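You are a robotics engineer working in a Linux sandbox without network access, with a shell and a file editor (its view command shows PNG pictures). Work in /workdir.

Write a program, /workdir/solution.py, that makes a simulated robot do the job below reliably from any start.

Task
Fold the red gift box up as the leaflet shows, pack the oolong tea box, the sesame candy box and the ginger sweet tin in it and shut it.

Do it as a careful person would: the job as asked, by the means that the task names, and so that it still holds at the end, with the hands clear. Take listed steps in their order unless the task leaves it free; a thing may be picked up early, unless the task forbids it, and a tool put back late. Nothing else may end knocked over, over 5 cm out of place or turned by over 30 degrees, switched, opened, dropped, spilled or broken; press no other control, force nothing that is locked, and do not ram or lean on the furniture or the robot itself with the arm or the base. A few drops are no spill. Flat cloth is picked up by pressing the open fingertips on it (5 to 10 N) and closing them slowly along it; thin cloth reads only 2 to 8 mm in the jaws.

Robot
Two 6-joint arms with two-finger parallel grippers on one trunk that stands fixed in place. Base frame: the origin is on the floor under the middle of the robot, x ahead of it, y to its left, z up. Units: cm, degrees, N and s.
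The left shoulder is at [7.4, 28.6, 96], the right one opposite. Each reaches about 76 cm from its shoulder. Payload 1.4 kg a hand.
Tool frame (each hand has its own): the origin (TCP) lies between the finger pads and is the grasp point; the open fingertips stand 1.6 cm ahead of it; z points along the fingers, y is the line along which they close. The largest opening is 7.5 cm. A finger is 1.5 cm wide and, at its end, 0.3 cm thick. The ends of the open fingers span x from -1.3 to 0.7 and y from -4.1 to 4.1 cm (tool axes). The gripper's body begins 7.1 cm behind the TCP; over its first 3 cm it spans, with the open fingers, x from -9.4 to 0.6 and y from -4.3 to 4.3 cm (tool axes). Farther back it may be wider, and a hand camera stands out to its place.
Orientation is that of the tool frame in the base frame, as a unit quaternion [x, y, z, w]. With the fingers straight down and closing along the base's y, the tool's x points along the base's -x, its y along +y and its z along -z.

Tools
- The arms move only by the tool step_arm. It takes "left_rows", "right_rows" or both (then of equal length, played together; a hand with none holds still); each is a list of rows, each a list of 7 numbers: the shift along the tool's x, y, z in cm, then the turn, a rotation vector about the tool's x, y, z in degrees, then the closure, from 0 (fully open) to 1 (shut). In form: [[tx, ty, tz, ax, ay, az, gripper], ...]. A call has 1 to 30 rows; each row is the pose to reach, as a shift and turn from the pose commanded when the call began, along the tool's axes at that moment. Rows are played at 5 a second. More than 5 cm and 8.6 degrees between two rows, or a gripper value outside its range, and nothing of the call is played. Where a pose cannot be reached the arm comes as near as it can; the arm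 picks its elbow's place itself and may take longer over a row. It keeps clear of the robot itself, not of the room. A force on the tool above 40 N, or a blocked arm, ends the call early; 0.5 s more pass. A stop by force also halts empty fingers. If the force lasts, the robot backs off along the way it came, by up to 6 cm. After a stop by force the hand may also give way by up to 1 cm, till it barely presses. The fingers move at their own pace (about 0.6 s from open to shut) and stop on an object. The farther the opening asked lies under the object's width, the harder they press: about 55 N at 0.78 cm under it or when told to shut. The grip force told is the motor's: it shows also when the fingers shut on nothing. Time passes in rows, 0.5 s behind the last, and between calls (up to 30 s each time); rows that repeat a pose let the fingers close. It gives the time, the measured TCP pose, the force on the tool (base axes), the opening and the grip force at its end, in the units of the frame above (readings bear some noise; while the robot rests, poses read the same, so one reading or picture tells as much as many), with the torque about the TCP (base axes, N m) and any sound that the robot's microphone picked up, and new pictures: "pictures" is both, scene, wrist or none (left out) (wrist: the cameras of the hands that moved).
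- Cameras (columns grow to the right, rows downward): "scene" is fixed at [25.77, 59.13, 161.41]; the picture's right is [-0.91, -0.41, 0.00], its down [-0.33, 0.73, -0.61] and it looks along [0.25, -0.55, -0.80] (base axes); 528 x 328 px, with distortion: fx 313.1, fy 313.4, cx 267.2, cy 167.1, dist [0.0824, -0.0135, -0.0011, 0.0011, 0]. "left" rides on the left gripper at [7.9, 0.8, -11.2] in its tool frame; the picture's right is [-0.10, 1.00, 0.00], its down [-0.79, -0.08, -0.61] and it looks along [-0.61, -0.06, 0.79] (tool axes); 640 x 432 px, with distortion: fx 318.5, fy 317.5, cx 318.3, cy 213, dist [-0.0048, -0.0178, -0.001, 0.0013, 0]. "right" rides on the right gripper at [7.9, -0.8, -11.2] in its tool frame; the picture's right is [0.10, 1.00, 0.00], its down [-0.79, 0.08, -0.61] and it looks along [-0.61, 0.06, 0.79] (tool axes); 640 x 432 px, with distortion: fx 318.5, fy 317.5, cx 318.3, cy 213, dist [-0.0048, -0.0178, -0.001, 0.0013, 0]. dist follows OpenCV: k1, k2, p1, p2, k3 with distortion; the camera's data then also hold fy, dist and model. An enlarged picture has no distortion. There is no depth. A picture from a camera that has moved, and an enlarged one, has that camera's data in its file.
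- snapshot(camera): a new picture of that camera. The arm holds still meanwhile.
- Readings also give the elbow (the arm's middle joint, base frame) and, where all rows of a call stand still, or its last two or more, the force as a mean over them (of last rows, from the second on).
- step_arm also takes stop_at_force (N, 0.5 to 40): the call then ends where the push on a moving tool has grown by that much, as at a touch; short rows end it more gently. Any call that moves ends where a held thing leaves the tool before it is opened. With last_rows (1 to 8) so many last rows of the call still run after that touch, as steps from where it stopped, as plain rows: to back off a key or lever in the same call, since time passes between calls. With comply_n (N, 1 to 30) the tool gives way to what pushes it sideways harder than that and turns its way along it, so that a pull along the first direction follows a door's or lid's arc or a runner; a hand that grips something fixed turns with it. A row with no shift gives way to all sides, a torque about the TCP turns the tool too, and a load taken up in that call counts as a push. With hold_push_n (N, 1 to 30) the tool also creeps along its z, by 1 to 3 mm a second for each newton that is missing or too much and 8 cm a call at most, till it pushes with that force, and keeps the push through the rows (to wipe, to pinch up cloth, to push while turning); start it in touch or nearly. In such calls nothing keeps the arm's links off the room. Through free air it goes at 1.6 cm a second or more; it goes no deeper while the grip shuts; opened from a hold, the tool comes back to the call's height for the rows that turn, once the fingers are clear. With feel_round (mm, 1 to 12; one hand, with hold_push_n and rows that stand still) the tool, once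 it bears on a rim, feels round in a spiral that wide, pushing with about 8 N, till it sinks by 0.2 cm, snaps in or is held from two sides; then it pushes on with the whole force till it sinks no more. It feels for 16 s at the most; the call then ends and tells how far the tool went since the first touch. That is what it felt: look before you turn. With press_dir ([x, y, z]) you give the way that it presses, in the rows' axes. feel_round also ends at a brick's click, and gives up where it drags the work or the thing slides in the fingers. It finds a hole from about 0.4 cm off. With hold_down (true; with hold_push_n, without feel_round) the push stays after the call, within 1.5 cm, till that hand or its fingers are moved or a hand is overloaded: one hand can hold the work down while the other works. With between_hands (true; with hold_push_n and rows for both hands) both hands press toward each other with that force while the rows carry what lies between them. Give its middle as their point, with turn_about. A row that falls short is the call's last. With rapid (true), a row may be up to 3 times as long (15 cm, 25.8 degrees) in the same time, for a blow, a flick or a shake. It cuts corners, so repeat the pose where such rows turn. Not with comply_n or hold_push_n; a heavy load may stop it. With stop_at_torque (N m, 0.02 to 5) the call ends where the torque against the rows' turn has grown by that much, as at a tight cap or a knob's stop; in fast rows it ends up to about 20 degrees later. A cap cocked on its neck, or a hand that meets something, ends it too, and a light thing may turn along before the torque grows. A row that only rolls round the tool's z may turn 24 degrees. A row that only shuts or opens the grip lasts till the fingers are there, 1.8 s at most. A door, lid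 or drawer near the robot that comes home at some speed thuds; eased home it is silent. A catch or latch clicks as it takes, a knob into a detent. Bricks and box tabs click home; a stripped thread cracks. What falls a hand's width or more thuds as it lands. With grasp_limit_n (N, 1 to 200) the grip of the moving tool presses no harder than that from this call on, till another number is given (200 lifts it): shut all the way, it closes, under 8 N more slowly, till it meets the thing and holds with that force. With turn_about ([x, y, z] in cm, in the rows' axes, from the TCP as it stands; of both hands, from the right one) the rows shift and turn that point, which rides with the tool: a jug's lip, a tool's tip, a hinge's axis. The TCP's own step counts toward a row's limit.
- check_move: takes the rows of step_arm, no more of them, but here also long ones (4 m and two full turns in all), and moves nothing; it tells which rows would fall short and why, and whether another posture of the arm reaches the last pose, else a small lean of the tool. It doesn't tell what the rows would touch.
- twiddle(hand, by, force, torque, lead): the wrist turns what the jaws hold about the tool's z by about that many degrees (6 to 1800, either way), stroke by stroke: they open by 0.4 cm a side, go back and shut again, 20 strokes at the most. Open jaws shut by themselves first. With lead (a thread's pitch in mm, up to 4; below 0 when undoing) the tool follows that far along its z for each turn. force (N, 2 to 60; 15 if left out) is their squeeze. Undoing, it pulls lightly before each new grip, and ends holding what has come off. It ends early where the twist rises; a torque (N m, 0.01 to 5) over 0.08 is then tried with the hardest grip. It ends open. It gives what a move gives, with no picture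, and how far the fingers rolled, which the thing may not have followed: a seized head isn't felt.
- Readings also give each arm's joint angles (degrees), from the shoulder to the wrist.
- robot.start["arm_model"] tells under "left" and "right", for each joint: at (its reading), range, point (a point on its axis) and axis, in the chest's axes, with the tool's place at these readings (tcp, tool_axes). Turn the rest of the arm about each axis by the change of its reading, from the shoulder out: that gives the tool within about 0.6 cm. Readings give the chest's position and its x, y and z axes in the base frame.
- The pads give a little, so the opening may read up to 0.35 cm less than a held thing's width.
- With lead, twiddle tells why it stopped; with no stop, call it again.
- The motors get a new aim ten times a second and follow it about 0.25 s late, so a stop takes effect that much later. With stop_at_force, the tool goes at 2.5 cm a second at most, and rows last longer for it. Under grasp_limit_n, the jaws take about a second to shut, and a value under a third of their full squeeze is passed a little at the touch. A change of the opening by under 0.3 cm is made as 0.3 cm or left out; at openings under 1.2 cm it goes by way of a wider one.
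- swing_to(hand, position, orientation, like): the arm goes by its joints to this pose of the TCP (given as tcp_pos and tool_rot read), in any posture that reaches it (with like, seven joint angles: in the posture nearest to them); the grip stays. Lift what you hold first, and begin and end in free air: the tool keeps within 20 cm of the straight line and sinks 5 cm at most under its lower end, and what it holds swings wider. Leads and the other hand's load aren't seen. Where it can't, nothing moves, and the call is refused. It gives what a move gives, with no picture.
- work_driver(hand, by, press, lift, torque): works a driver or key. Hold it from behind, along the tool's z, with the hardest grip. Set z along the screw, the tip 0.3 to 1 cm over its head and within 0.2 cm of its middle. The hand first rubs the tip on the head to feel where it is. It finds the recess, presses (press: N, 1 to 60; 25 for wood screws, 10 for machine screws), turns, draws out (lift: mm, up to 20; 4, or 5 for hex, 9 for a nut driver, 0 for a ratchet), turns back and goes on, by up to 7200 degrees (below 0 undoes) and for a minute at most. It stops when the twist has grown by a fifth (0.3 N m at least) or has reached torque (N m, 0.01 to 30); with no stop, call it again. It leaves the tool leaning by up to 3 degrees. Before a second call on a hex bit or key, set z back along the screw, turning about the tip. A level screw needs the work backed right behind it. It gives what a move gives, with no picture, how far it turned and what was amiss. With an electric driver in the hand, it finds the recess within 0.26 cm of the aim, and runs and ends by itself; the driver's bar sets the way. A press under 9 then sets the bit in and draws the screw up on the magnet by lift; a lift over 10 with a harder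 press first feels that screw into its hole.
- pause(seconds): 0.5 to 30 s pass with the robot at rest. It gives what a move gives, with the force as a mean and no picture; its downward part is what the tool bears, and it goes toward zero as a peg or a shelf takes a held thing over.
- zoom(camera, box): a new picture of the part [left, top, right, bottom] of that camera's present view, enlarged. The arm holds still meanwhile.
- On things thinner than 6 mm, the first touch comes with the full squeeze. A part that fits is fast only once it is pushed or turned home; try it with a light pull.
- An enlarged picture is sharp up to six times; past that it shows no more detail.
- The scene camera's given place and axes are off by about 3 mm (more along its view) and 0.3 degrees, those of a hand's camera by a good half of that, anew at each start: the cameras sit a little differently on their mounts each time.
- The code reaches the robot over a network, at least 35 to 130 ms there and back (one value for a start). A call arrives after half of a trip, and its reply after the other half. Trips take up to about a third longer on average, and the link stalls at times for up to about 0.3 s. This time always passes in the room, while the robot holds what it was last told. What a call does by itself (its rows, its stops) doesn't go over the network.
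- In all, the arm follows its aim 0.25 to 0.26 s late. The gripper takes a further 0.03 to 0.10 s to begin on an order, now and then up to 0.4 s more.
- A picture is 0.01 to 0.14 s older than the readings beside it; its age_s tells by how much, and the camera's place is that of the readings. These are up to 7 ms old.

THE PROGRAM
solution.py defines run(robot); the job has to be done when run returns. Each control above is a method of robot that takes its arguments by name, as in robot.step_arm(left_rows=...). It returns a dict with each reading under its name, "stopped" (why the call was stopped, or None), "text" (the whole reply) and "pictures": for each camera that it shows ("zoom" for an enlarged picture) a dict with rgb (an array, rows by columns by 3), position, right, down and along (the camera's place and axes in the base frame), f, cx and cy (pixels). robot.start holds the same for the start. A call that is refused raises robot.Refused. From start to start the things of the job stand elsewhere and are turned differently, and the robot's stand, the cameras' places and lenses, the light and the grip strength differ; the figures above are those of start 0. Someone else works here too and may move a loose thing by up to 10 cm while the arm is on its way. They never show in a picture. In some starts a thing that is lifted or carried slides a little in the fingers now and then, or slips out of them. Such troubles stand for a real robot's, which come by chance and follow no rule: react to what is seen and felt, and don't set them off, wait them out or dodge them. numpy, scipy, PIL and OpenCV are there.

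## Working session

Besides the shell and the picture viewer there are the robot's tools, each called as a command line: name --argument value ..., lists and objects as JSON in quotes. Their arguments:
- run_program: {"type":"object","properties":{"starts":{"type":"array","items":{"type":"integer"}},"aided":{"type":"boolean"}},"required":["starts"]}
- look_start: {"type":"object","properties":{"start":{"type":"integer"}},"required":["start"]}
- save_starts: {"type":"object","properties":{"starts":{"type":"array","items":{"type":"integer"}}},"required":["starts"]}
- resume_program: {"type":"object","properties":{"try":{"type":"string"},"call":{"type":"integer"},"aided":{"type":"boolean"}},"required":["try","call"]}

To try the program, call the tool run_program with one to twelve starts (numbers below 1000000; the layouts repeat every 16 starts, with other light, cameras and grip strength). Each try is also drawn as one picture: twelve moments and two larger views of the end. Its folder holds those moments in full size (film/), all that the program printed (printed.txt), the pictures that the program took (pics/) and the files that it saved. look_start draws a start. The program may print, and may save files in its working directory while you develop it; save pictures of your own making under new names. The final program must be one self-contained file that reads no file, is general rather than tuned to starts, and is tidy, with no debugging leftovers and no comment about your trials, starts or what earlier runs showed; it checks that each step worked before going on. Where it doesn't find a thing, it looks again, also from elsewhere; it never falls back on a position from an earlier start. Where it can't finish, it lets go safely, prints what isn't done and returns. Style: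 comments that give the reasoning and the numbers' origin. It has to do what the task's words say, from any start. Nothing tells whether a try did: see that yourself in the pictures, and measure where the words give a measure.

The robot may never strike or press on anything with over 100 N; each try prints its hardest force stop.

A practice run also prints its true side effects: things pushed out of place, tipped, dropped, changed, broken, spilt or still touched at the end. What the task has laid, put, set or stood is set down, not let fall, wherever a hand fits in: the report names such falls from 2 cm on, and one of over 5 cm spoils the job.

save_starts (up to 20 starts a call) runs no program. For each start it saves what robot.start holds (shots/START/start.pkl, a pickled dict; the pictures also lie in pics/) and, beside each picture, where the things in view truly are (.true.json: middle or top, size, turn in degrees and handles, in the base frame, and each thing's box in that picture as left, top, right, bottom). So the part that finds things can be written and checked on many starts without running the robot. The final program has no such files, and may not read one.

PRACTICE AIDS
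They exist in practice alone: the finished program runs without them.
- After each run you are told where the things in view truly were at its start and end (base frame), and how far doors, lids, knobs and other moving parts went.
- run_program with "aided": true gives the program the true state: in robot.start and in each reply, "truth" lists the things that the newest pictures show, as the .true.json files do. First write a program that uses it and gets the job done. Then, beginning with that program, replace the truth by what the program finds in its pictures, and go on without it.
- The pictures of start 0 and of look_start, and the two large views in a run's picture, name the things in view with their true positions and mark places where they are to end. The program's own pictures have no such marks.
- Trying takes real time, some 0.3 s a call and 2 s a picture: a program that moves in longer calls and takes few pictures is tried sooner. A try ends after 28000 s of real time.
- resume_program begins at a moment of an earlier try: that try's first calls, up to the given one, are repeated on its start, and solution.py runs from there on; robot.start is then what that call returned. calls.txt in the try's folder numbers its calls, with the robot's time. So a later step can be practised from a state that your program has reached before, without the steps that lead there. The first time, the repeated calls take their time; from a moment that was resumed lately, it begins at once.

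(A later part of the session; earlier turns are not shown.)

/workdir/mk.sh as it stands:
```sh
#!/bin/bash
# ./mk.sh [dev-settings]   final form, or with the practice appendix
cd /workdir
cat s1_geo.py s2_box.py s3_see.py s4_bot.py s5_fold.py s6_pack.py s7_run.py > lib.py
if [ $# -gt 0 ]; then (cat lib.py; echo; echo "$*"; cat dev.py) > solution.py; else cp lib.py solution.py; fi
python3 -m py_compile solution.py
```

```bash
cd /workdir && ./mk.sh "MODE='hybrid'" && wc solution.py && ls runs | tail -5
```

```text
  2459  15862 120364 solution.py
078_start23
078_start25
078_start27
078_start28
078_start31
```

run_program --starts '[32,33,34,35,36,37,38,39,41,43,44,47]' --aided true

```text
start 32: the program ran to its end; ended at 721 s after 508 calls; force stops 0; side effects: none; picture: runs/079_start32/film.png
truly, at the start (base frame, cm): red gift box middle [48.0, 7.3, 74.1], turned -5.0 degrees; oolong tea box middle [54.4, -26.2, 75.5], turned 125.0 degrees; red gift box inside top [48.1, 7.7, 74.3], turned -5.0 degrees; sesame candy box middle [48.2, -30.6, 75.3], turned 125.0 degrees; ginger sweet tin middle [41.9, -35.1, 75.3], turned 125.0 degrees; red gift box left inner wall middle [27.0, 9.4, 74.1], turned to 0.0 degrees (shut 90.0, open 0.0); red gift box left wall top middle [30.6, 9.0, 74.1], turned to 0.0 degrees (shut 90.0, open 0.0); red gift box left outer wall middle [34.4, 8.7, 74.1], turned to 0.0 degrees (shut 90.0, open 0.0); red gift box left front ear middle [34.3, -1.1, 74.1], turned to -0.0 degrees (shut 90.0, open 0.0); red gift box left back ear middle [36.2, 18.2, 74.1], turned to 0.0 degrees (shut 90.0, open 0.0); red gift box front wall middle [47.1, -2.4, 74.1], turned to 0.0 degrees (shut 90.0, open 0.0); red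 gift box left lid wing middle [38.2, 27.9, 74.1], turned to 0.0 degrees (shut 90.0, open 0.0); red gift box back wall middle [49.0, 17.1, 74.1], turned to -0.0 degrees (shut 90.0, open 0.0); red gift box lid middle [49.9, 26.7, 74.1], turned to 0.0 degrees (shut 90.0, open 0.0); gift tray middle [48.2, -30.6, 74.7], turned 125.0 degrees; red gift box right front ear middle [59.9, -3.5, 74.1], turned to -0.0 degrees (shut 90.0, open 0.0)
truly, at the end (base frame, cm): red gift box middle [43.7, 22.9, 74.1], turned -85.0 degrees; oolong tea box middle [54.4, -26.2, 75.5], turned 125.0 degrees; red gift box inside top [44.1, 22.9, 74.3], turned -85.0 degrees; sesame candy box middle [48.2, -30.6, 75.3], turned 125.0 degrees; ginger sweet tin middle [41.9, -35.1, 75.3], turned 125.0 degrees; red gift box left front ear middle [35.5, 35.1, 77.4], turned to -8.0 degrees (shut 90.0, open 0.0); red gift box left lid wing middle [51.4, 35.3, 86.9], turned to 0.0 degrees (shut 90.0, open 0.0); red gift box left wall top middle [42.2, 40.3, 74.2], turned to -0.0 degrees (shut 90.0, open 0.0); red gift box left outer wall middle [42.5, 36.6, 74.2], turned to 0.4 degrees (shut 90.0, open 0.0); red gift box front wall middle [36.9, 22.4, 77.5], turned to 84.1 degrees (shut 90.0, open 0.0); red gift box left inner wall middle [41.9, 44.0, 74.2], turned to -0.0 degrees (shut 90.0, open 0.0); red gift box lid middle [52.3, 23.6, 86.9], turned to -15.6 degrees (shut 90.0, open 0.0); red gift box left back ear middle [50.9, 35.8, 77.3], turned to -37.0 degrees (shut 90.0, open 0.0); red gift box tuck flap middle [55.2, 23.9, 95.7], turned to 1.1 degrees (shut 90.0, open 0.0); gift tray middle [48.2, -30.6, 74.7], turned 125.0 degrees; red gift box back wall middle [50.2, 23.5, 77.6],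 turned to 87.3 degrees (shut 90.0, open 0.0)
truly, parts that move: red gift box left inner wall turns from 90 (shut) to 0 (open) degrees: 0 at the start, 0 to 0 on the way, -0 at the end; red gift box left wall top turns from 90 (shut) to 0 (open) degrees: 0 at the start, 0 to 0 on the way, -0 at the end; red gift box left outer wall turns from 90 (shut) to 0 (open) degrees: 0 at the start, -0.2 to 1.1 on the way, 0.4 at the end; red gift box left front ear turns from 90 (shut) to 0 (open) degrees: -0 at the start, -19.6 to 0.1 on the way, -8 at the end; red gift box left back ear turns from 90 (shut) to 0 (open) degrees: 0 at the start, -69.5 to 0.1 on the way, -37 at the end; red gift box front wall turns from 90 (shut) to 0 (open) degrees: 0 at the start, 0 to 143.5 on the way, 84.1 at the end; red gift box left lid wing turns from 90 (shut) to 0 (open) degrees: 0 at the start, 0 to 0 on the way, 0 at the end; red gift box back wall turns from 90 (shut) to 0 (open) degrees: -0 at the start, -0 to 159.6 on the way, 87.3 at the end
Giving up: the tabs of the right wall do not click in. Not done: lock the side wall on the right; fold the ears in on the left; lock the side wall on the left; fold the lid's tuck flap; set the box ready for packing; pack the oolong tea box; pack the sesame candy box; pack the ginger sweet tin; fold the lid's left wing; fold the lid's right wing; shut the lid.

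start 33: the program ran to its end; ended at 909 s after 662 calls; force stops 0; side effects: none; picture: runs/079_start33/film.png
truly, at the start (base frame, cm): red gift box middle [33.3, 17.7, 74.1], turned -101.0 degrees; oolong tea box middle [49.1, -23.4, 75.5], turned 18.0 degrees; red gift box inside top [33.6, 17.6, 74.3], turned -101.0 degrees; sesame candy box middle [46.8, -16.1, 75.3], turned 18.0 degrees; ginger sweet tin middle [44.4, -8.7, 75.3], turned 18.0 degrees; red gift box front wall middle [23.7, 19.6, 74.1], turned to 0.0 degrees (shut 90.0, open 0.0); red gift box right outer wall middle [30.6, 4.2, 74.1], turned to 0.0 degrees (shut 90.0, open 0.0); red gift box right front ear middle [21.3, 6.9, 74.1], turned to -0.0 degrees (shut 90.0, open 0.0); red gift box back wall middle [42.9, 15.8, 74.1], turned to -0.0 degrees (shut 90.0, open 0.0); red gift box right wall top middle [29.9, 0.5, 74.1], turned to 0.0 degrees (shut 90.0, open 0.0); red gift box right back ear middle [40.3, 3.2, 74.1], turned to 0.0 degrees (shut 90.0, open 0.0); red gift box right inner wall middle [29.2, -3.1, 74.1], turned to 0.0 degrees (shut 90.0, open 0.0); red gift box left outer wall middle [35.9, 31.2, 74.1], turned to 0.0 degrees (shut 90.0, open 0.0); red gift box left front ear middle [26.3, 32.2, 74.1], turned to -0.0 degrees (shut 90.0, open 0.0); red gift box left back ear middle [45.2, 28.4, 74.1], turned to 0.0 degrees (shut 90.0, open 0.0); red gift box left wall top middle [36.6, 34.8, 74.1], turned to 0.0 degrees (shut 90.0, open 0.0)
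truly, at the end (base frame, cm): red gift box middle [43.7, 24.8, 74.1], turned -86.0 degrees; oolong tea box middle [49.1, -23.4, 75.5], turned 18.0 degrees; red gift box inside top [44.1, 24.8, 74.3], turned -86.0 degrees; sesame candy box middle [46.8, -16.1, 75.3], turned 18.0 degrees; ginger sweet tin middle [44.4, -8.7, 75.3], turned 18.0 degrees; red gift box left front ear middle [36.1, 37.2, 77.4], turned to -1.0 degrees (shut 90.0, open 0.0); red gift box left lid wing middle [51.3, 37.1, 87.0], turned to 0.0 degrees (shut 90.0, open 0.0); red gift box front wall middle [37.0, 24.4, 77.5], turned to 84.1 degrees (shut 90.0, open 0.0); red gift box left outer wall middle [42.9, 38.5, 74.2], turned to 0.1 degrees (shut 90.0, open 0.0); red gift box left wall top middle [42.6, 42.3, 74.2], turned to -0.0 degrees (shut 90.0, open 0.0); red gift box lid middle [52.1, 25.3, 86.9], turned to -14.9 degrees (shut 90.0, open 0.0); red gift box left inner wall middle [42.4, 45.9, 74.2], turned to -0.0 degrees (shut 90.0, open 0.0); red gift box tuck flap middle [54.5, 25.5, 95.9], turned to 3.4 degrees (shut 90.0, open 0.0); red gift box left back ear middle [51.1, 37.6, 77.4], turned to -36.4 degrees (shut 90.0, open 0.0); red gift box back wall middle [50.2, 25.2, 77.6], turned to 88.5 degrees (shut 90.0, open 0.0); gift tray middle [46.8, -16.1, 74.7], turned 18.0 degrees
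truly, parts that move: red gift box front wall turns from 90 (shut) to 0 (open) degrees: 0 at the start, 0 to 140.7 on the way, 84.1 at the end; red gift box right outer wall turns from 90 (shut) to 0 (open) degrees: 0 at the start, 0 to 13.2 on the way, -0 at the end; red gift box right front ear turns from 90 (shut) to 0 (open) degrees: -0 at the start, -11.8 to 152.6 on the way, 91.3 at the end; red gift box back wall turns from 90 (shut) to 0 (open) degrees: -0 at the start, -0 to 159.5 on the way, 88.5 at the end; red gift box right wall top turns from 90 (shut) to 0 (open) degrees: 0 at the start, 0 to 15 on the way, 0.4 at the end; red gift box right back ear turns from 90 (shut) to 0 (open) degrees: 0 at the start, -69.1 to 155.7 on the way, 93.2 at the end; red gift box right inner wall turns from 90 (shut) to 0 (open) degrees: 0 at the start, 0 to 111.8 on the way, 64.4 at the end; red gift box left outer wall turns from 90 (shut) to 0 (open) degrees: 0 at the start, 0 to 0.9 on the way, 0.1 at the end
Giving up: the tabs of the right wall do not click in. Not done: lock the side wall on the right; fold the ears in on the left; lock the side wall on the left; fold the lid's tuck flap; set the box ready for packing; pack the oolong tea box; pack the sesame candy box; pack the ginger sweet tin; fold the lid's left wing; fold the lid's right wing; shut the lid.

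start 34: the program ran to its end; ended at 935 s after 630 calls; force stops 0; side effects: none; picture: runs/079_start34/film.png
truly, at the start (base frame, cm): red gift box middle [37.0, 13.0, 74.1], turned -45.0 degrees; oolong tea box middle [40.7, -19.0, 75.5], turned -164.0 degrees; red gift box inside top [37.3, 13.3, 74.3], turned -45.0 degrees; sesame candy box middle [42.8, -26.3, 75.3], turned -164.0 degrees; ginger sweet tin middle [44.9, -33.8, 75.3], turned -164.0 degrees; red gift box front wall middle [30.1, 6.2, 74.1], turned to 0.0 degrees (shut 90.0, open 0.0); gift tray middle [42.8, -26.3, 74.7], turned -164.0 degrees; red gift box left front ear middle [21.1, 15.4, 74.1], turned to -0.0 degrees (shut 90.0, open 0.0); red gift box right front ear middle [39.2, -2.9, 74.1], turned to -0.0 degrees (shut 90.0, open 0.0); red gift box left outer wall middle [27.4, 22.8, 74.1], turned to 0.0 degrees (shut 90.0, open 0.0); red gift box right outer wall middle [46.7, 3.3, 74.1], turned to 0.0 degrees (shut 90.0, open 0.0); red gift box left wall top middle [24.7, 25.5, 74.1], turned to 0.0 degrees (shut 90.0, open 0.0); red gift box back wall middle [44.0, 19.9, 74.1], turned to -0.0 degrees (shut 90.0, open 0.0); red gift box right wall top middle [49.3, 0.6, 74.1], turned to 0.0 degrees (shut 90.0, open 0.0); red gift box left inner wall middle [22.1, 28.1, 74.1], turned to 0.0 degrees (shut 90.0, open 0.0); red gift box left back ear middle [34.8, 29.0, 74.1], turned to 0.0 degrees (shut 90.0, open 0.0)
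truly, at the end (base frame, cm): red gift box middle [42.9, 22.0, 74.1], turned -92.0 degrees; oolong tea box middle [40.7, -19.0, 75.5], turned -164.0 degrees; red gift box inside top [43.3, 22.0, 74.3], turned -92.0 degrees; sesame candy box middle [42.8, -26.3, 75.3], turned -164.0 degrees; ginger sweet tin middle [44.9, -33.8, 75.3], turned -164.0 degrees; red gift box left front ear middle [36.4, 35.1, 77.4], turned to -7.3 degrees (shut 90.0, open 0.0); red gift box left lid wing middle [52.8, 33.4, 86.7], turned to -0.0 degrees (shut 90.0, open 0.0); gift tray middle [42.8, -26.3, 74.7], turned -164.0 degrees; red gift box front wall middle [36.2, 22.3, 77.5], turned to 85.6 degrees (shut 90.0, open 0.0); red gift box left outer wall middle [43.4, 35.8, 74.2], turned to 0.4 degrees (shut 90.0, open 0.0); red gift box left wall top middle [43.6, 39.5, 74.2], turned to -0.0 degrees (shut 90.0, open 0.0); red gift box left inner wall middle [43.7, 43.2, 74.2], turned to -0.0 degrees (shut 90.0, open 0.0); red gift box lid middle [52.4, 21.7, 86.7], turned to -18.2 degrees (shut 90.0, open 0.0); red gift box tuck flap middle [55.8, 21.5, 95.3], turned to 4.4 degrees (shut 90.0, open 0.0); red gift box back wall middle [49.6, 21.8, 77.6], turned to 84.9 degrees (shut 90.0, open 0.0); red gift box right front ear middle [38.7, 12.6, 77.6], turned to 97.6 degrees (shut 90.0, open 0.0)
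truly, parts that move: red gift box front wall turns from 90 (shut) to 0 (open) degrees: 0 at the start, -0.1 to 145.3 on the way, 85.6 at the end; red gift box left front ear turns from 90 (shut) to 0 (open) degrees: -0 at the start, -24.6 to -0 on the way, -7.3 at the end; red gift box right front ear turns from 90 (shut) to 0 (open) degrees: -0 at the start, -24.6 to 162.6 on the way, 97.6 at the end; red gift box left outer wall turns from 90 (shut) to 0 (open) degrees: 0 at the start, -0.2 to 1.2 on the way, 0.4 at the end; red gift box right outer wall turns from 90 (shut) to 0 (open) degrees: 0 at the start, 0 to 92.8 on the way, 52.9 at the end; red gift box left wall top turns from 90 (shut) to 0 (open) degrees: 0 at the start, 0 to 0 on the way, -0 at the end; red gift box back wall turns from 90 (shut) to 0 (open) degrees: -0 at the start, -0 to 159.8 on the way, 84.9 at the end; red gift box right wall top turns from 90 (shut) to 0 (open) degrees: 0 at the start, -1.5 to 88.1 on the way, 43.5 at the end
Giving up: the tabs of the right wall do not click in. Not done: lock the side wall on the right; fold the ears in on the left; lock the side wall on the left; fold the lid's tuck flap; set the box ready for packing; pack the oolong tea box; pack the sesame candy box; pack the ginger sweet tin; fold the lid's left wing; fold the lid's right wing; shut the lid.

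start 35: the program ran to its end; ended at 912 s after 542 calls; force stops 0; side effects: none; picture: runs/079_start35/film.png
truly, at the start (base frame, cm): red gift box middle [49.9, 13.1, 74.1], turned 10.0 degrees; oolong tea box middle [56.5, -9.6, 75.5], turned 102.0 degrees; red gift box inside top [49.8, 13.5, 74.3], turned 10.0 degrees; sesame candy box middle [49.0, -11.2, 75.3], turned 102.0 degrees; ginger sweet tin middle [41.4, -12.7, 75.3], turned 102.0 degrees; red gift box left wall top middle [32.7, 10.0, 74.1], turned to 0.0 degrees (shut 90.0, open 0.0); red gift box left inner wall middle [29.1, 9.3, 74.1], turned to 0.0 degrees (shut 90.0, open 0.0); red gift box left outer wall middle [36.4, 10.7, 74.1], turned to 0.0 degrees (shut 90.0, open 0.0); red gift box left back ear middle [35.5, 20.3, 74.1], turned to 0.0 degrees (shut 90.0, open 0.0); red gift box left front ear middle [38.9, 1.3, 74.1], turned to -0.0 degrees (shut 90.0, open 0.0); gift tray middle [49.0, -11.2, 74.7], turned 102.0 degrees; red gift box left lid wing middle [34.9, 30.2, 74.1], turned to 0.0 degrees (shut 90.0, open 0.0); red gift box back wall middle [48.1, 22.8, 74.1], turned to -0.0 degrees (shut 90.0, open 0.0); red gift box front wall middle [51.6, 3.5, 74.1], turned to 0.0 degrees (shut 90.0, open 0.0); red gift box lid middle [46.4, 32.2, 74.1], turned to 0.0 degrees (shut 90.0, open 0.0); red gift box tuck flap middle [44.8, 41.4, 74.1], turned to -0.0 degrees (shut 90.0, open 0.0)
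truly, at the end (base frame, cm): red gift box middle [42.2, 24.4, 74.1], turned -87.0 degrees; oolong tea box middle [56.5, -9.6, 75.5], turned 102.0 degrees; red gift box inside top [42.6, 24.4, 74.3], turned -87.0 degrees; sesame candy box middle [49.0, -11.2, 75.3], turned 102.0 degrees; ginger sweet tin middle [41.4, -12.7, 75.3], turned 102.0 degrees; red gift box left front ear middle [34.9, 37.0, 77.4], turned to -1.1 degrees (shut 90.0, open 0.0); red gift box left lid wing middle [50.7, 36.5, 86.9], turned to 0.0 degrees (shut 90.0, open 0.0); red gift box front wall middle [35.5, 24.1, 77.5], turned to 84.2 degrees (shut 90.0, open 0.0); red gift box left outer wall middle [41.6, 38.1, 74.2], turned to 0.3 degrees (shut 90.0, open 0.0); red gift box left wall top middle [41.4, 41.9, 74.2], turned to 0.6 degrees (shut 90.0, open 0.0); red gift box lid middle [51.2, 24.8, 86.8], turned to -18.4 degrees (shut 90.0, open 0.0); red gift box left inner wall middle [41.3, 45.5, 74.3], turned to 0.4 degrees (shut 90.0, open 0.0); red gift box tuck flap middle [54.3, 24.9, 95.5], turned to 3.6 degrees (shut 90.0, open 0.0); red gift box left back ear middle [50.1, 36.9, 77.3], turned to -41.2 degrees (shut 90.0, open 0.0); red gift box back wall middle [48.8, 24.7, 77.6], turned to 87.4 degrees (shut 90.0, open 0.0); red gift box right front ear middle [38.8, 14.3, 77.7], turned to 91.4 degrees (shut 90.0, open 0.0)
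truly, parts that move: red gift box left wall top turns from 90 (shut) to 0 (open) degrees: 0 at the start, -0.1 to 0.6 on the way, 0.6 at the end; red gift box left inner wall turns from 90 (shut) to 0 (open) degrees: 0 at the start, 0 to 0.5 on the way, 0.4 at the end; red gift box left outer wall turns from 90 (shut) to 0 (open) degrees: 0 at the start, 0 to 2.2 on the way, 0.3 at the end; red gift box left back ear turns from 90 (shut) to 0 (open) degrees: 0 at the start, -73.7 to 0 on the way, -41.2 at the end; red gift box left front ear turns from 90 (shut) to 0 (open) degrees: -0 at the start, -11.9 to -0 on the way, -1.1 at the end; red gift box left lid wing turns from 90 (shut) to 0 (open) degrees: 0 at the start, 0 to 0 on the way, 0 at the end; red gift box back wall turns from 90 (shut) to 0 (open) degrees: -0 at the start, -0 to 160.8 on the way, 87.4 at the end; red gift box front wall turns from 90 (shut) to 0 (open) degrees: 0 at the start, 0 to 140.7 on the way, 84.2 at the end
Giving up: the tabs of the right wall do not click in. Not done: lock the side wall on the right; fold the ears in on the left; lock the side wall on the left; fold the lid's tuck flap; set the box ready for packing; pack the oolong tea box; pack the sesame candy box; pack the ginger sweet tin; fold the lid's left wing; fold the lid's right wing; shut the lid.

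start 36: the program ran to its end; ended at 754 s after 545 calls; force stops 0; side effects: none; picture: runs/079_start36/film.png
truly, at the start (base frame, cm): red gift box middle [36.2, 15.2, 74.1], turned -87.0 degrees; oolong tea box middle [56.4, -20.7, 75.5], turned 97.0 degrees; red gift box inside top [36.6, 15.2, 74.3], turned -87.0 degrees; sesame candy box middle [48.9, -21.7, 75.3], turned 97.0 degrees; ginger sweet tin middle [41.2, -22.7, 75.3], turned 97.0 degrees; red gift box front wall middle [26.4, 14.6, 74.1], turned to 0.0 degrees (shut 90.0, open 0.0); red gift box right front ear middle [27.2, 1.8, 74.1], turned to -0.0 degrees (shut 90.0, open 0.0); red gift box right outer wall middle [36.9, 1.4, 74.1], turned to 0.0 degrees (shut 90.0, open 0.0); red gift box left front ear middle [25.8, 27.5, 74.1], turned to -0.0 degrees (shut 90.0, open 0.0); red gift box back wall middle [46.0, 15.7, 74.1], turned to -0.0 degrees (shut 90.0, open 0.0); red gift box right wall top middle [37.1, -2.3, 74.1], turned to 0.0 degrees (shut 90.0, open 0.0); red gift box left outer wall middle [35.5, 28.9, 74.1], turned to 0.0 degrees (shut 90.0, open 0.0); red gift box right back ear middle [46.5, 2.8, 74.1], turned to 0.0 degrees (shut 90.0, open 0.0); red gift box right inner wall middle [37.3, -6.0, 74.1], turned to 0.0 degrees (shut 90.0, open 0.0); red gift box left wall top middle [35.3, 32.6, 74.1], turned to 0.0 degrees (shut 90.0, open 0.0); red gift box left back ear middle [45.2, 28.5, 74.1], turned to 0.0 degrees (shut 90.0, open 0.0)
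truly, at the end (base frame, cm): red gift box middle [44.4, 22.7, 74.1], turned -85.0 degrees; oolong tea box middle [56.4, -20.7, 75.5], turned 97.0 degrees; red gift box inside top [44.8, 22.7, 74.3], turned -85.0 degrees; sesame candy box middle [48.9, -21.7, 75.3], turned 97.0 degrees; ginger sweet tin middle [41.2, -22.7, 75.3], turned 97.0 degrees; red gift box left front ear middle [36.6, 34.9, 77.4], turned to -4.3 degrees (shut 90.0, open 0.0); red gift box left lid wing middle [51.9, 35.0, 87.0], turned to 0.0 degrees (shut 90.0, open 0.0); red gift box left wall top middle [43.1, 40.1, 74.2], turned to -0.0 degrees (shut 90.0, open 0.0); red gift box left outer wall middle [43.4, 36.4, 74.2], turned to 0.4 degrees (shut 90.0, open 0.0); red gift box front wall middle [37.8, 22.1, 77.5], turned to 85.1 degrees (shut 90.0, open 0.0); red gift box left inner wall middle [42.8, 43.8, 74.2], turned to -0.0 degrees (shut 90.0, open 0.0); red gift box lid middle [52.8, 23.3, 87.0], turned to -13.6 degrees (shut 90.0, open 0.0); red gift box left back ear middle [51.5, 35.7, 77.4], turned to -32.9 degrees (shut 90.0, open 0.0); red gift box tuck flap middle [55.3, 23.5, 95.9], turned to 1.8 degrees (shut 90.0, open 0.0); gift tray middle [48.9, -21.7, 74.7], turned 97.0 degrees; red gift box back wall middle [51.0, 23.2, 77.6], turned to 87.7 degrees (shut 90.0, open 0.0)
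truly, parts that move: red gift box front wall turns from 90 (shut) to 0 (open) degrees: 0 at the start, 0 to 142.3 on the way, 85.1 at the end; red gift box right front ear turns from 90 (shut) to 0 (open) degrees: -0 at the start, -16.2 to 152.9 on the way, 91.5 at the end; red gift box right outer wall turns from 90 (shut) to 0 (open) degrees: 0 at the start, 0 to 12.2 on the way, 0.3 at the end; red gift box left front ear turns from 90 (shut) to 0 (open) degrees: -0 at the start, -16.2 to -0 on the way, -4.3 at the end; red gift box back wall turns from 90 (shut) to 0 (open) degrees: -0 at the start, -0 to 157.6 on the way, 87.7 at the end; red gift box right wall top turns from 90 (shut) to 0 (open) degrees: 0 at the start, -0.1 to 15.1 on the way, 2.7 at the end; red gift box left outer wall turns from 90 (shut) to 0 (open) degrees: 0 at the start, 0 to 1.1 on the way, 0.4 at the end; red gift box right back ear turns from 90 (shut) to 0 (open) degrees: 0 at the start, -62.6 to 158.4 on the way, 94.9 at the end
Giving up: the tabs of the right wall do not click in. Not done: lock the side wall on the right; fold the ears in on the left; lock the side wall on the left; fold the lid's tuck flap; set the box ready for packing; pack the oolong tea box; pack the sesame candy box; pack the ginger sweet tin; fold the lid's left wing; fold the lid's right wing; shut the lid.

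start 37: the program ran to its end; ended at 828 s after 594 calls; force stops 0; side effects: none; picture: runs/079_start37/film.png
truly, at the start (base frame, cm): red gift box middle [40.8, 11.5, 74.1], turned -77.0 degrees; oolong tea box middle [40.5, -36.4, 75.5], turned 5.0 degrees; red gift box inside top [41.2, 11.6, 74.3], turned -77.0 degrees; sesame candy box middle [39.8, -28.9, 75.3], turned 5.0 degrees; ginger sweet tin middle [39.1, -21.1, 75.3], turned 5.0 degrees; red gift box front wall middle [31.3, 9.3, 74.1], turned to 0.0 degrees (shut 90.0, open 0.0); red gift box right front ear middle [34.3, -3.2, 74.1], turned to -0.0 degrees (shut 90.0, open 0.0); gift tray middle [39.8, -28.9, 74.7], turned 5.0 degrees; red gift box right outer wall middle [43.9, -1.9, 74.1], turned to 0.0 degrees (shut 90.0, open 0.0); red gift box left front ear middle [28.5, 21.8, 74.1], turned to -0.0 degrees (shut 90.0, open 0.0); red gift box right wall top middle [44.7, -5.6, 74.1], turned to 0.0 degrees (shut 90.0, open 0.0); red gift box right inner wall middle [45.6, -9.1, 74.1], turned to 0.0 degrees (shut 90.0, open 0.0); red gift box left outer wall middle [37.7, 24.9, 74.1], turned to 0.0 degrees (shut 90.0, open 0.0); red gift box back wall middle [50.3, 13.7, 74.1], turned to -0.0 degrees (shut 90.0, open 0.0); red gift box right back ear middle [53.1, 1.1, 74.1], turned to 0.0 degrees (shut 90.0, open 0.0); red gift box left wall top middle [36.8, 28.5, 74.1], turned to 0.0 degrees (shut 90.0, open 0.0)
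truly, at the end (base frame, cm): red gift box middle [47.6, 22.2, 74.1], turned -87.0 degrees; oolong tea box middle [40.5, -36.4, 75.5], turned 5.0 degrees; red gift box inside top [48.0, 22.2, 74.3], turned -87.0 degrees; sesame candy box middle [39.8, -28.9, 75.3], turned 5.0 degrees; ginger sweet tin middle [39.1, -21.1, 75.3], turned 5.0 degrees; red gift box left front ear middle [40.1, 34.7, 77.4], turned to -2.0 degrees (shut 90.0, open 0.0); gift tray middle [39.8, -28.9, 74.7], turned 5.0 degrees; red gift box left lid wing middle [55.8, 34.3, 86.9], turned to 0.0 degrees (shut 90.0, open 0.0); red gift box front wall middle [40.8, 21.9, 77.5], turned to 84.4 degrees (shut 90.0, open 0.0); red gift box left wall top middle [46.7, 39.6, 74.2], turned to -0.0 degrees (shut 90.0, open 0.0); red gift box left outer wall middle [46.9, 35.9, 74.2], turned to 0.0 degrees (shut 90.0, open 0.0); red gift box left inner wall middle [46.5, 43.3, 74.2], turned to -0.0 degrees (shut 90.0, open 0.0); red gift box left back ear middle [55.3, 34.8, 77.4], turned to -39.2 degrees (shut 90.0, open 0.0); red gift box lid middle [56.3, 22.6, 86.8], turned to -19.3 degrees (shut 90.0, open 0.0); red gift box tuck flap middle [59.4, 22.8, 95.5], turned to 3.7 degrees (shut 90.0, open 0.0); red gift box back wall middle [54.0, 22.5, 77.6], turned to 88.6 degrees (shut 90.0, open 0.0)
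truly, parts that move: red gift box front wall turns from 90 (shut) to 0 (open) degrees: 0 at the start, 0 to 142.2 on the way, 84.4 at the end; red gift box right front ear turns from 90 (shut) to 0 (open) degrees: -0 at the start, -15 to 152.3 on the way, 91.2 at the end; red gift box right outer wall turns from 90 (shut) to 0 (open) degrees: 0 at the start, -5.2 to 90.4 on the way, 51.8 at the end; red gift box left front ear turns from 90 (shut) to 0 (open) degrees: -0 at the start, -15 to -0 on the way, -2 at the end; red gift box right wall top turns from 90 (shut) to 0 (open) degrees: 0 at the start, -0.1 to 69.3 on the way, 38.5 at the end; red gift box right inner wall turns from 90 (shut) to 0 (open) degrees: 0 at the start, 0 to 135.9 on the way, 77.6 at the end; red gift box left outer wall turns from 90 (shut) to 0 (open) degrees: 0 at the start, 0 to 1.3 on the way, 0 at the end; red gift box back wall turns from 90 (shut) to 0 (open) degrees: -0 at the start, -0 to 160.5 on the way, 88.6 at the end
Giving up: the tabs of the right wall do not click in. Not done: lock the side wall on the right; fold the ears in on the left; lock the side wall on the left; fold the lid's tuck flap; set the box ready for packing; pack the oolong tea box; pack the sesame candy box; pack the ginger sweet tin; fold the lid's left wing; fold the lid's right wing; shut the lid.

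start 38: the program ran to its end; ended at 798 s after 591 calls; force stops 0; side effects: none; picture: runs/079_start38/film.png
truly, at the start (base frame, cm): red gift box middle [37.0, 29.0, 74.1], turned -52.0 degrees; oolong tea box middle [58.6, -10.9, 75.5], turned 132.0 degrees; red gift box inside top [37.3, 29.2, 74.3], turned -52.0 degrees; sesame candy box middle [52.9, -16.0, 75.3], turned 132.0 degrees; ginger sweet tin middle [47.1, -21.2, 75.3], turned 132.0 degrees; red gift box front wall middle [29.3, 22.9, 74.1], turned to 0.0 degrees (shut 90.0, open 0.0); red gift box right front ear middle [37.4, 12.9, 74.1], turned to -0.0 degrees (shut 90.0, open 0.0); red gift box right outer wall middle [45.5, 18.2, 74.1], turned to 0.0 degrees (shut 90.0, open 0.0); red gift box left front ear middle [21.4, 33.1, 74.1], turned to -0.0 degrees (shut 90.0, open 0.0); red gift box right wall top middle [47.8, 15.3, 74.1], turned to 0.0 degrees (shut 90.0, open 0.0); red gift box right inner wall middle [50.1, 12.4, 74.1], turned to 0.0 degrees (shut 90.0, open 0.0); red gift box left outer wall middle [28.4, 39.8, 74.1], turned to 0.0 degrees (shut 90.0, open 0.0); red gift box back wall middle [44.7, 35.1, 74.1], turned to -0.0 degrees (shut 90.0, open 0.0); red gift box right back ear middle [52.5, 24.9, 74.1], turned to 0.0 degrees (shut 90.0, open 0.0); red gift box left wall top middle [26.1, 42.7, 74.1], turned to 0.0 degrees (shut 90.0, open 0.0); red gift box left inner wall middle [23.8, 45.6, 74.1], turned to 0.0 degrees (shut 90.0, open 0.0)
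truly, at the end (base frame, cm): red gift box middle [44.0, 23.1, 74.1], turned -86.0 degrees; oolong tea box middle [58.6, -10.9, 75.5], turned 132.0 degrees; red gift box inside top [44.4, 23.1, 74.3], turned -86.0 degrees; sesame candy box middle [52.9, -16.0, 75.3], turned 132.0 degrees; ginger sweet tin middle [47.1, -21.2, 75.3], turned 132.0 degrees; red gift box left front ear middle [36.3, 35.4, 77.4], turned to -1.1 degrees (shut 90.0, open 0.0); red gift box left lid wing middle [51.4, 35.4, 87.1], turned to -0.0 degrees (shut 90.0, open 0.0); red gift box left wall top middle [42.7, 40.5, 74.2], turned to -0.0 degrees (shut 90.0, open 0.0); red gift box left outer wall middle [43.0, 36.8, 74.2], turned to 0.5 degrees (shut 90.0, open 0.0); red gift box left inner wall middle [42.4, 44.2, 74.2], turned to -0.0 degrees (shut 90.0, open 0.0); red gift box front wall middle [37.4, 22.6, 77.5], turned to 84.7 degrees (shut 90.0, open 0.0); red gift box left back ear middle [50.9, 36.2, 77.4], turned to -27.5 degrees (shut 90.0, open 0.0); red gift box lid middle [52.2, 23.7, 87.0], turned to -12.4 degrees (shut 90.0, open 0.0); red gift box tuck flap middle [54.3, 23.9, 96.0], turned to 4.2 degrees (shut 90.0, open 0.0); red gift box back wall middle [50.5, 23.6, 77.6], turned to 88.0 degrees (shut 90.0, open 0.0); red gift box right front ear middle [41.0, 13.0, 77.7], turned to 92.1 degrees (shut 90.0, open 0.0)
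truly, parts that move: red gift box front wall turns from 90 (shut) to 0 (open) degrees: 0 at the start, -0.1 to 142.1 on the way, 84.7 at the end; red gift box right front ear turns from 90 (shut) to 0 (open) degrees: -0 at the start, -14.9 to 153.9 on the way, 92.1 at the end; red gift box right outer wall turns from 90 (shut) to 0 (open) degrees: 0 at the start, 0 to 12.1 on the way, 0.1 at the end; red gift box left front ear turns from 90 (shut) to 0 (open) degrees: -0 at the start, -14.9 to -0 on the way, -1.1 at the end; red gift box right wall top turns from 90 (shut) to 0 (open) degrees: 0 at the start, -0.2 to 14.9 on the way, 0.4 at the end; red gift box right inner wall turns from 90 (shut) to 0 (open) degrees: 0 at the start, 0 to 115.2 on the way, 66.4 at the end; red gift box left outer wall turns from 90 (shut) to 0 (open) degrees: 0 at the start, 0 to 2 on the way, 0.5 at the end; red gift box back wall turns from 90 (shut) to 0 (open) degrees: -0 at the start, -0 to 154.5 on the way, 88 at the end
Giving up: the tabs of the right wall do not click in. Not done: lock the side wall on the right; fold the ears in on the left; lock the side wall on the left; fold the lid's tuck flap; set the box ready for packing; pack the oolong tea box; pack the sesame candy box; pack the ginger sweet tin; fold the lid's left wing; fold the lid's right wing; shut the lid.

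start 39: the program ran to its end; ended at 766 s after 576 calls; force stops 0; side effects: none; picture: runs/079_start39/film.png
truly, at the start (base frame, cm): red gift box middle [42.9, 9.0, 74.1], turned -133.0 degrees; oolong tea box middle [44.4, -20.3, 75.5], turned 133.0 degrees; red gift box inside top [43.1, 8.8, 74.3], turned -133.0 degrees; sesame candy box middle [38.8, -25.5, 75.3], turned 133.0 degrees; ginger sweet tin middle [33.2, -30.9, 75.3], turned 133.0 degrees; gift tray middle [38.8, -25.5, 74.7], turned 133.0 degrees; red gift box right front ear middle [27.0, 6.2, 74.1], turned to -0.0 degrees (shut 90.0, open 0.0); red gift box right inner wall middle [28.4, -6.4, 74.1], turned to 0.0 degrees (shut 90.0, open 0.0); red gift box right back ear middle [41.1, -7.0, 74.1], turned to 0.0 degrees (shut 90.0, open 0.0); red gift box right wall top middle [30.9, -3.8, 74.1], turned to 0.0 degrees (shut 90.0, open 0.0); red gift box right lid wing middle [49.1, -12.9, 74.1], turned to 0.0 degrees (shut 90.0, open 0.0); red gift box right outer wall middle [33.5, -1.0, 74.1], turned to 0.0 degrees (shut 90.0, open 0.0); red gift box front wall middle [35.7, 15.7, 74.1], turned to 0.0 degrees (shut 90.0, open 0.0); red gift box back wall middle [50.0, 2.3, 74.1], turned to -0.0 degrees (shut 90.0, open 0.0); red gift box lid middle [57.1, -4.2, 74.1], turned to 0.0 degrees (shut 90.0, open 0.0); red gift box left front ear middle [44.6, 25.0, 74.1], turned to -0.0 degrees (shut 90.0, open 0.0)
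truly, at the end (base frame, cm): red gift box middle [42.0, 23.0, 74.1], turned -86.0 degrees; oolong tea box middle [44.4, -20.3, 75.5], turned 133.0 degrees; red gift box inside top [42.4, 23.0, 74.3], turned -86.0 degrees; sesame candy box middle [38.8, -25.5, 75.3], turned 133.0 degrees; ginger sweet tin middle [33.2, -30.9, 75.3], turned 133.0 degrees; red gift box left front ear middle [34.2, 35.3, 77.4], turned to -9.3 degrees (shut 90.0, open 0.0); red gift box left lid wing middle [50.0, 35.2, 86.9], turned to 0.0 degrees (shut 90.0, open 0.0); gift tray middle [38.8, -25.5, 74.7], turned 133.0 degrees; red gift box left outer wall middle [41.2, 36.7, 74.2], turned to 0.4 degrees (shut 90.0, open 0.0); red gift box front wall middle [35.4, 22.5, 77.5], turned to 86.3 degrees (shut 90.0, open 0.0); red gift box lid middle [50.7, 23.5, 86.8], turned to -18.3 degrees (shut 90.0, open 0.0); red gift box left back ear middle [49.6, 35.6, 77.4], turned to -40.3 degrees (shut 90.0, open 0.0); red gift box tuck flap middle [53.6, 23.7, 95.6], turned to 3.8 degrees (shut 90.0, open 0.0); red gift box back wall middle [48.5, 23.4, 77.6], turned to 88.5 degrees (shut 90.0, open 0.0); red gift box right front ear middle [38.9, 12.8, 77.6], turned to 90.1 degrees (shut 90.0, open 0.0); red gift box right back ear middle [46.2, 13.3, 77.5], turned to 92.2 degrees (shut 90.0, open 0.0)
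truly, parts that move: red gift box right front ear turns from 90 (shut) to 0 (open) degrees: -0 at the start, -21.8 to 150.8 on the way, 90.1 at the end; red gift box right inner wall turns from 90 (shut) to 0 (open) degrees: 0 at the start, 0 to 113.8 on the way, 65.8 at the end; red gift box right back ear turns from 90 (shut) to 0 (open) degrees: 0 at the start, -72.6 to 154 on the way, 92.2 at the end; red gift box right wall top turns from 90 (shut) to 0 (open) degrees: 0 at the start, -0.1 to 14.9 on the way, 0.4 at the end; red gift box right lid wing turns from 90 (shut) to 0 (open) degrees: 0 at the start, -1.9 to 8.5 on the way, -0.5 at the end; red gift box right outer wall turns from 90 (shut) to 0 (open) degrees: 0 at the start, 0 to 12.9 on the way, -0 at the end; red gift box front wall turns from 90 (shut) to 0 (open) degrees: 0 at the start, -0.1 to 144.3 on the way, 86.3 at the end; red gift box back wall turns from 90 (shut) to 0 (open) degrees: -0 at the start, -0 to 160.6 on the way, 88.5 at the end
Giving up: the tabs of the right wall do not click in. Not done: lock the side wall on the right; fold the ears in on the left; lock the side wall on the left; fold the lid's tuck flap; set the box ready for packing; pack the oolong tea box; pack the sesame candy box; pack the ginger sweet tin; fold the lid's left wing; fold the lid's right wing; shut the lid.

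start 41: the program ran to its end; ended at 1039 s after 659 calls; force stops 1, the hardest at 136 N; side effects: none; picture: runs/079_start41/film.png
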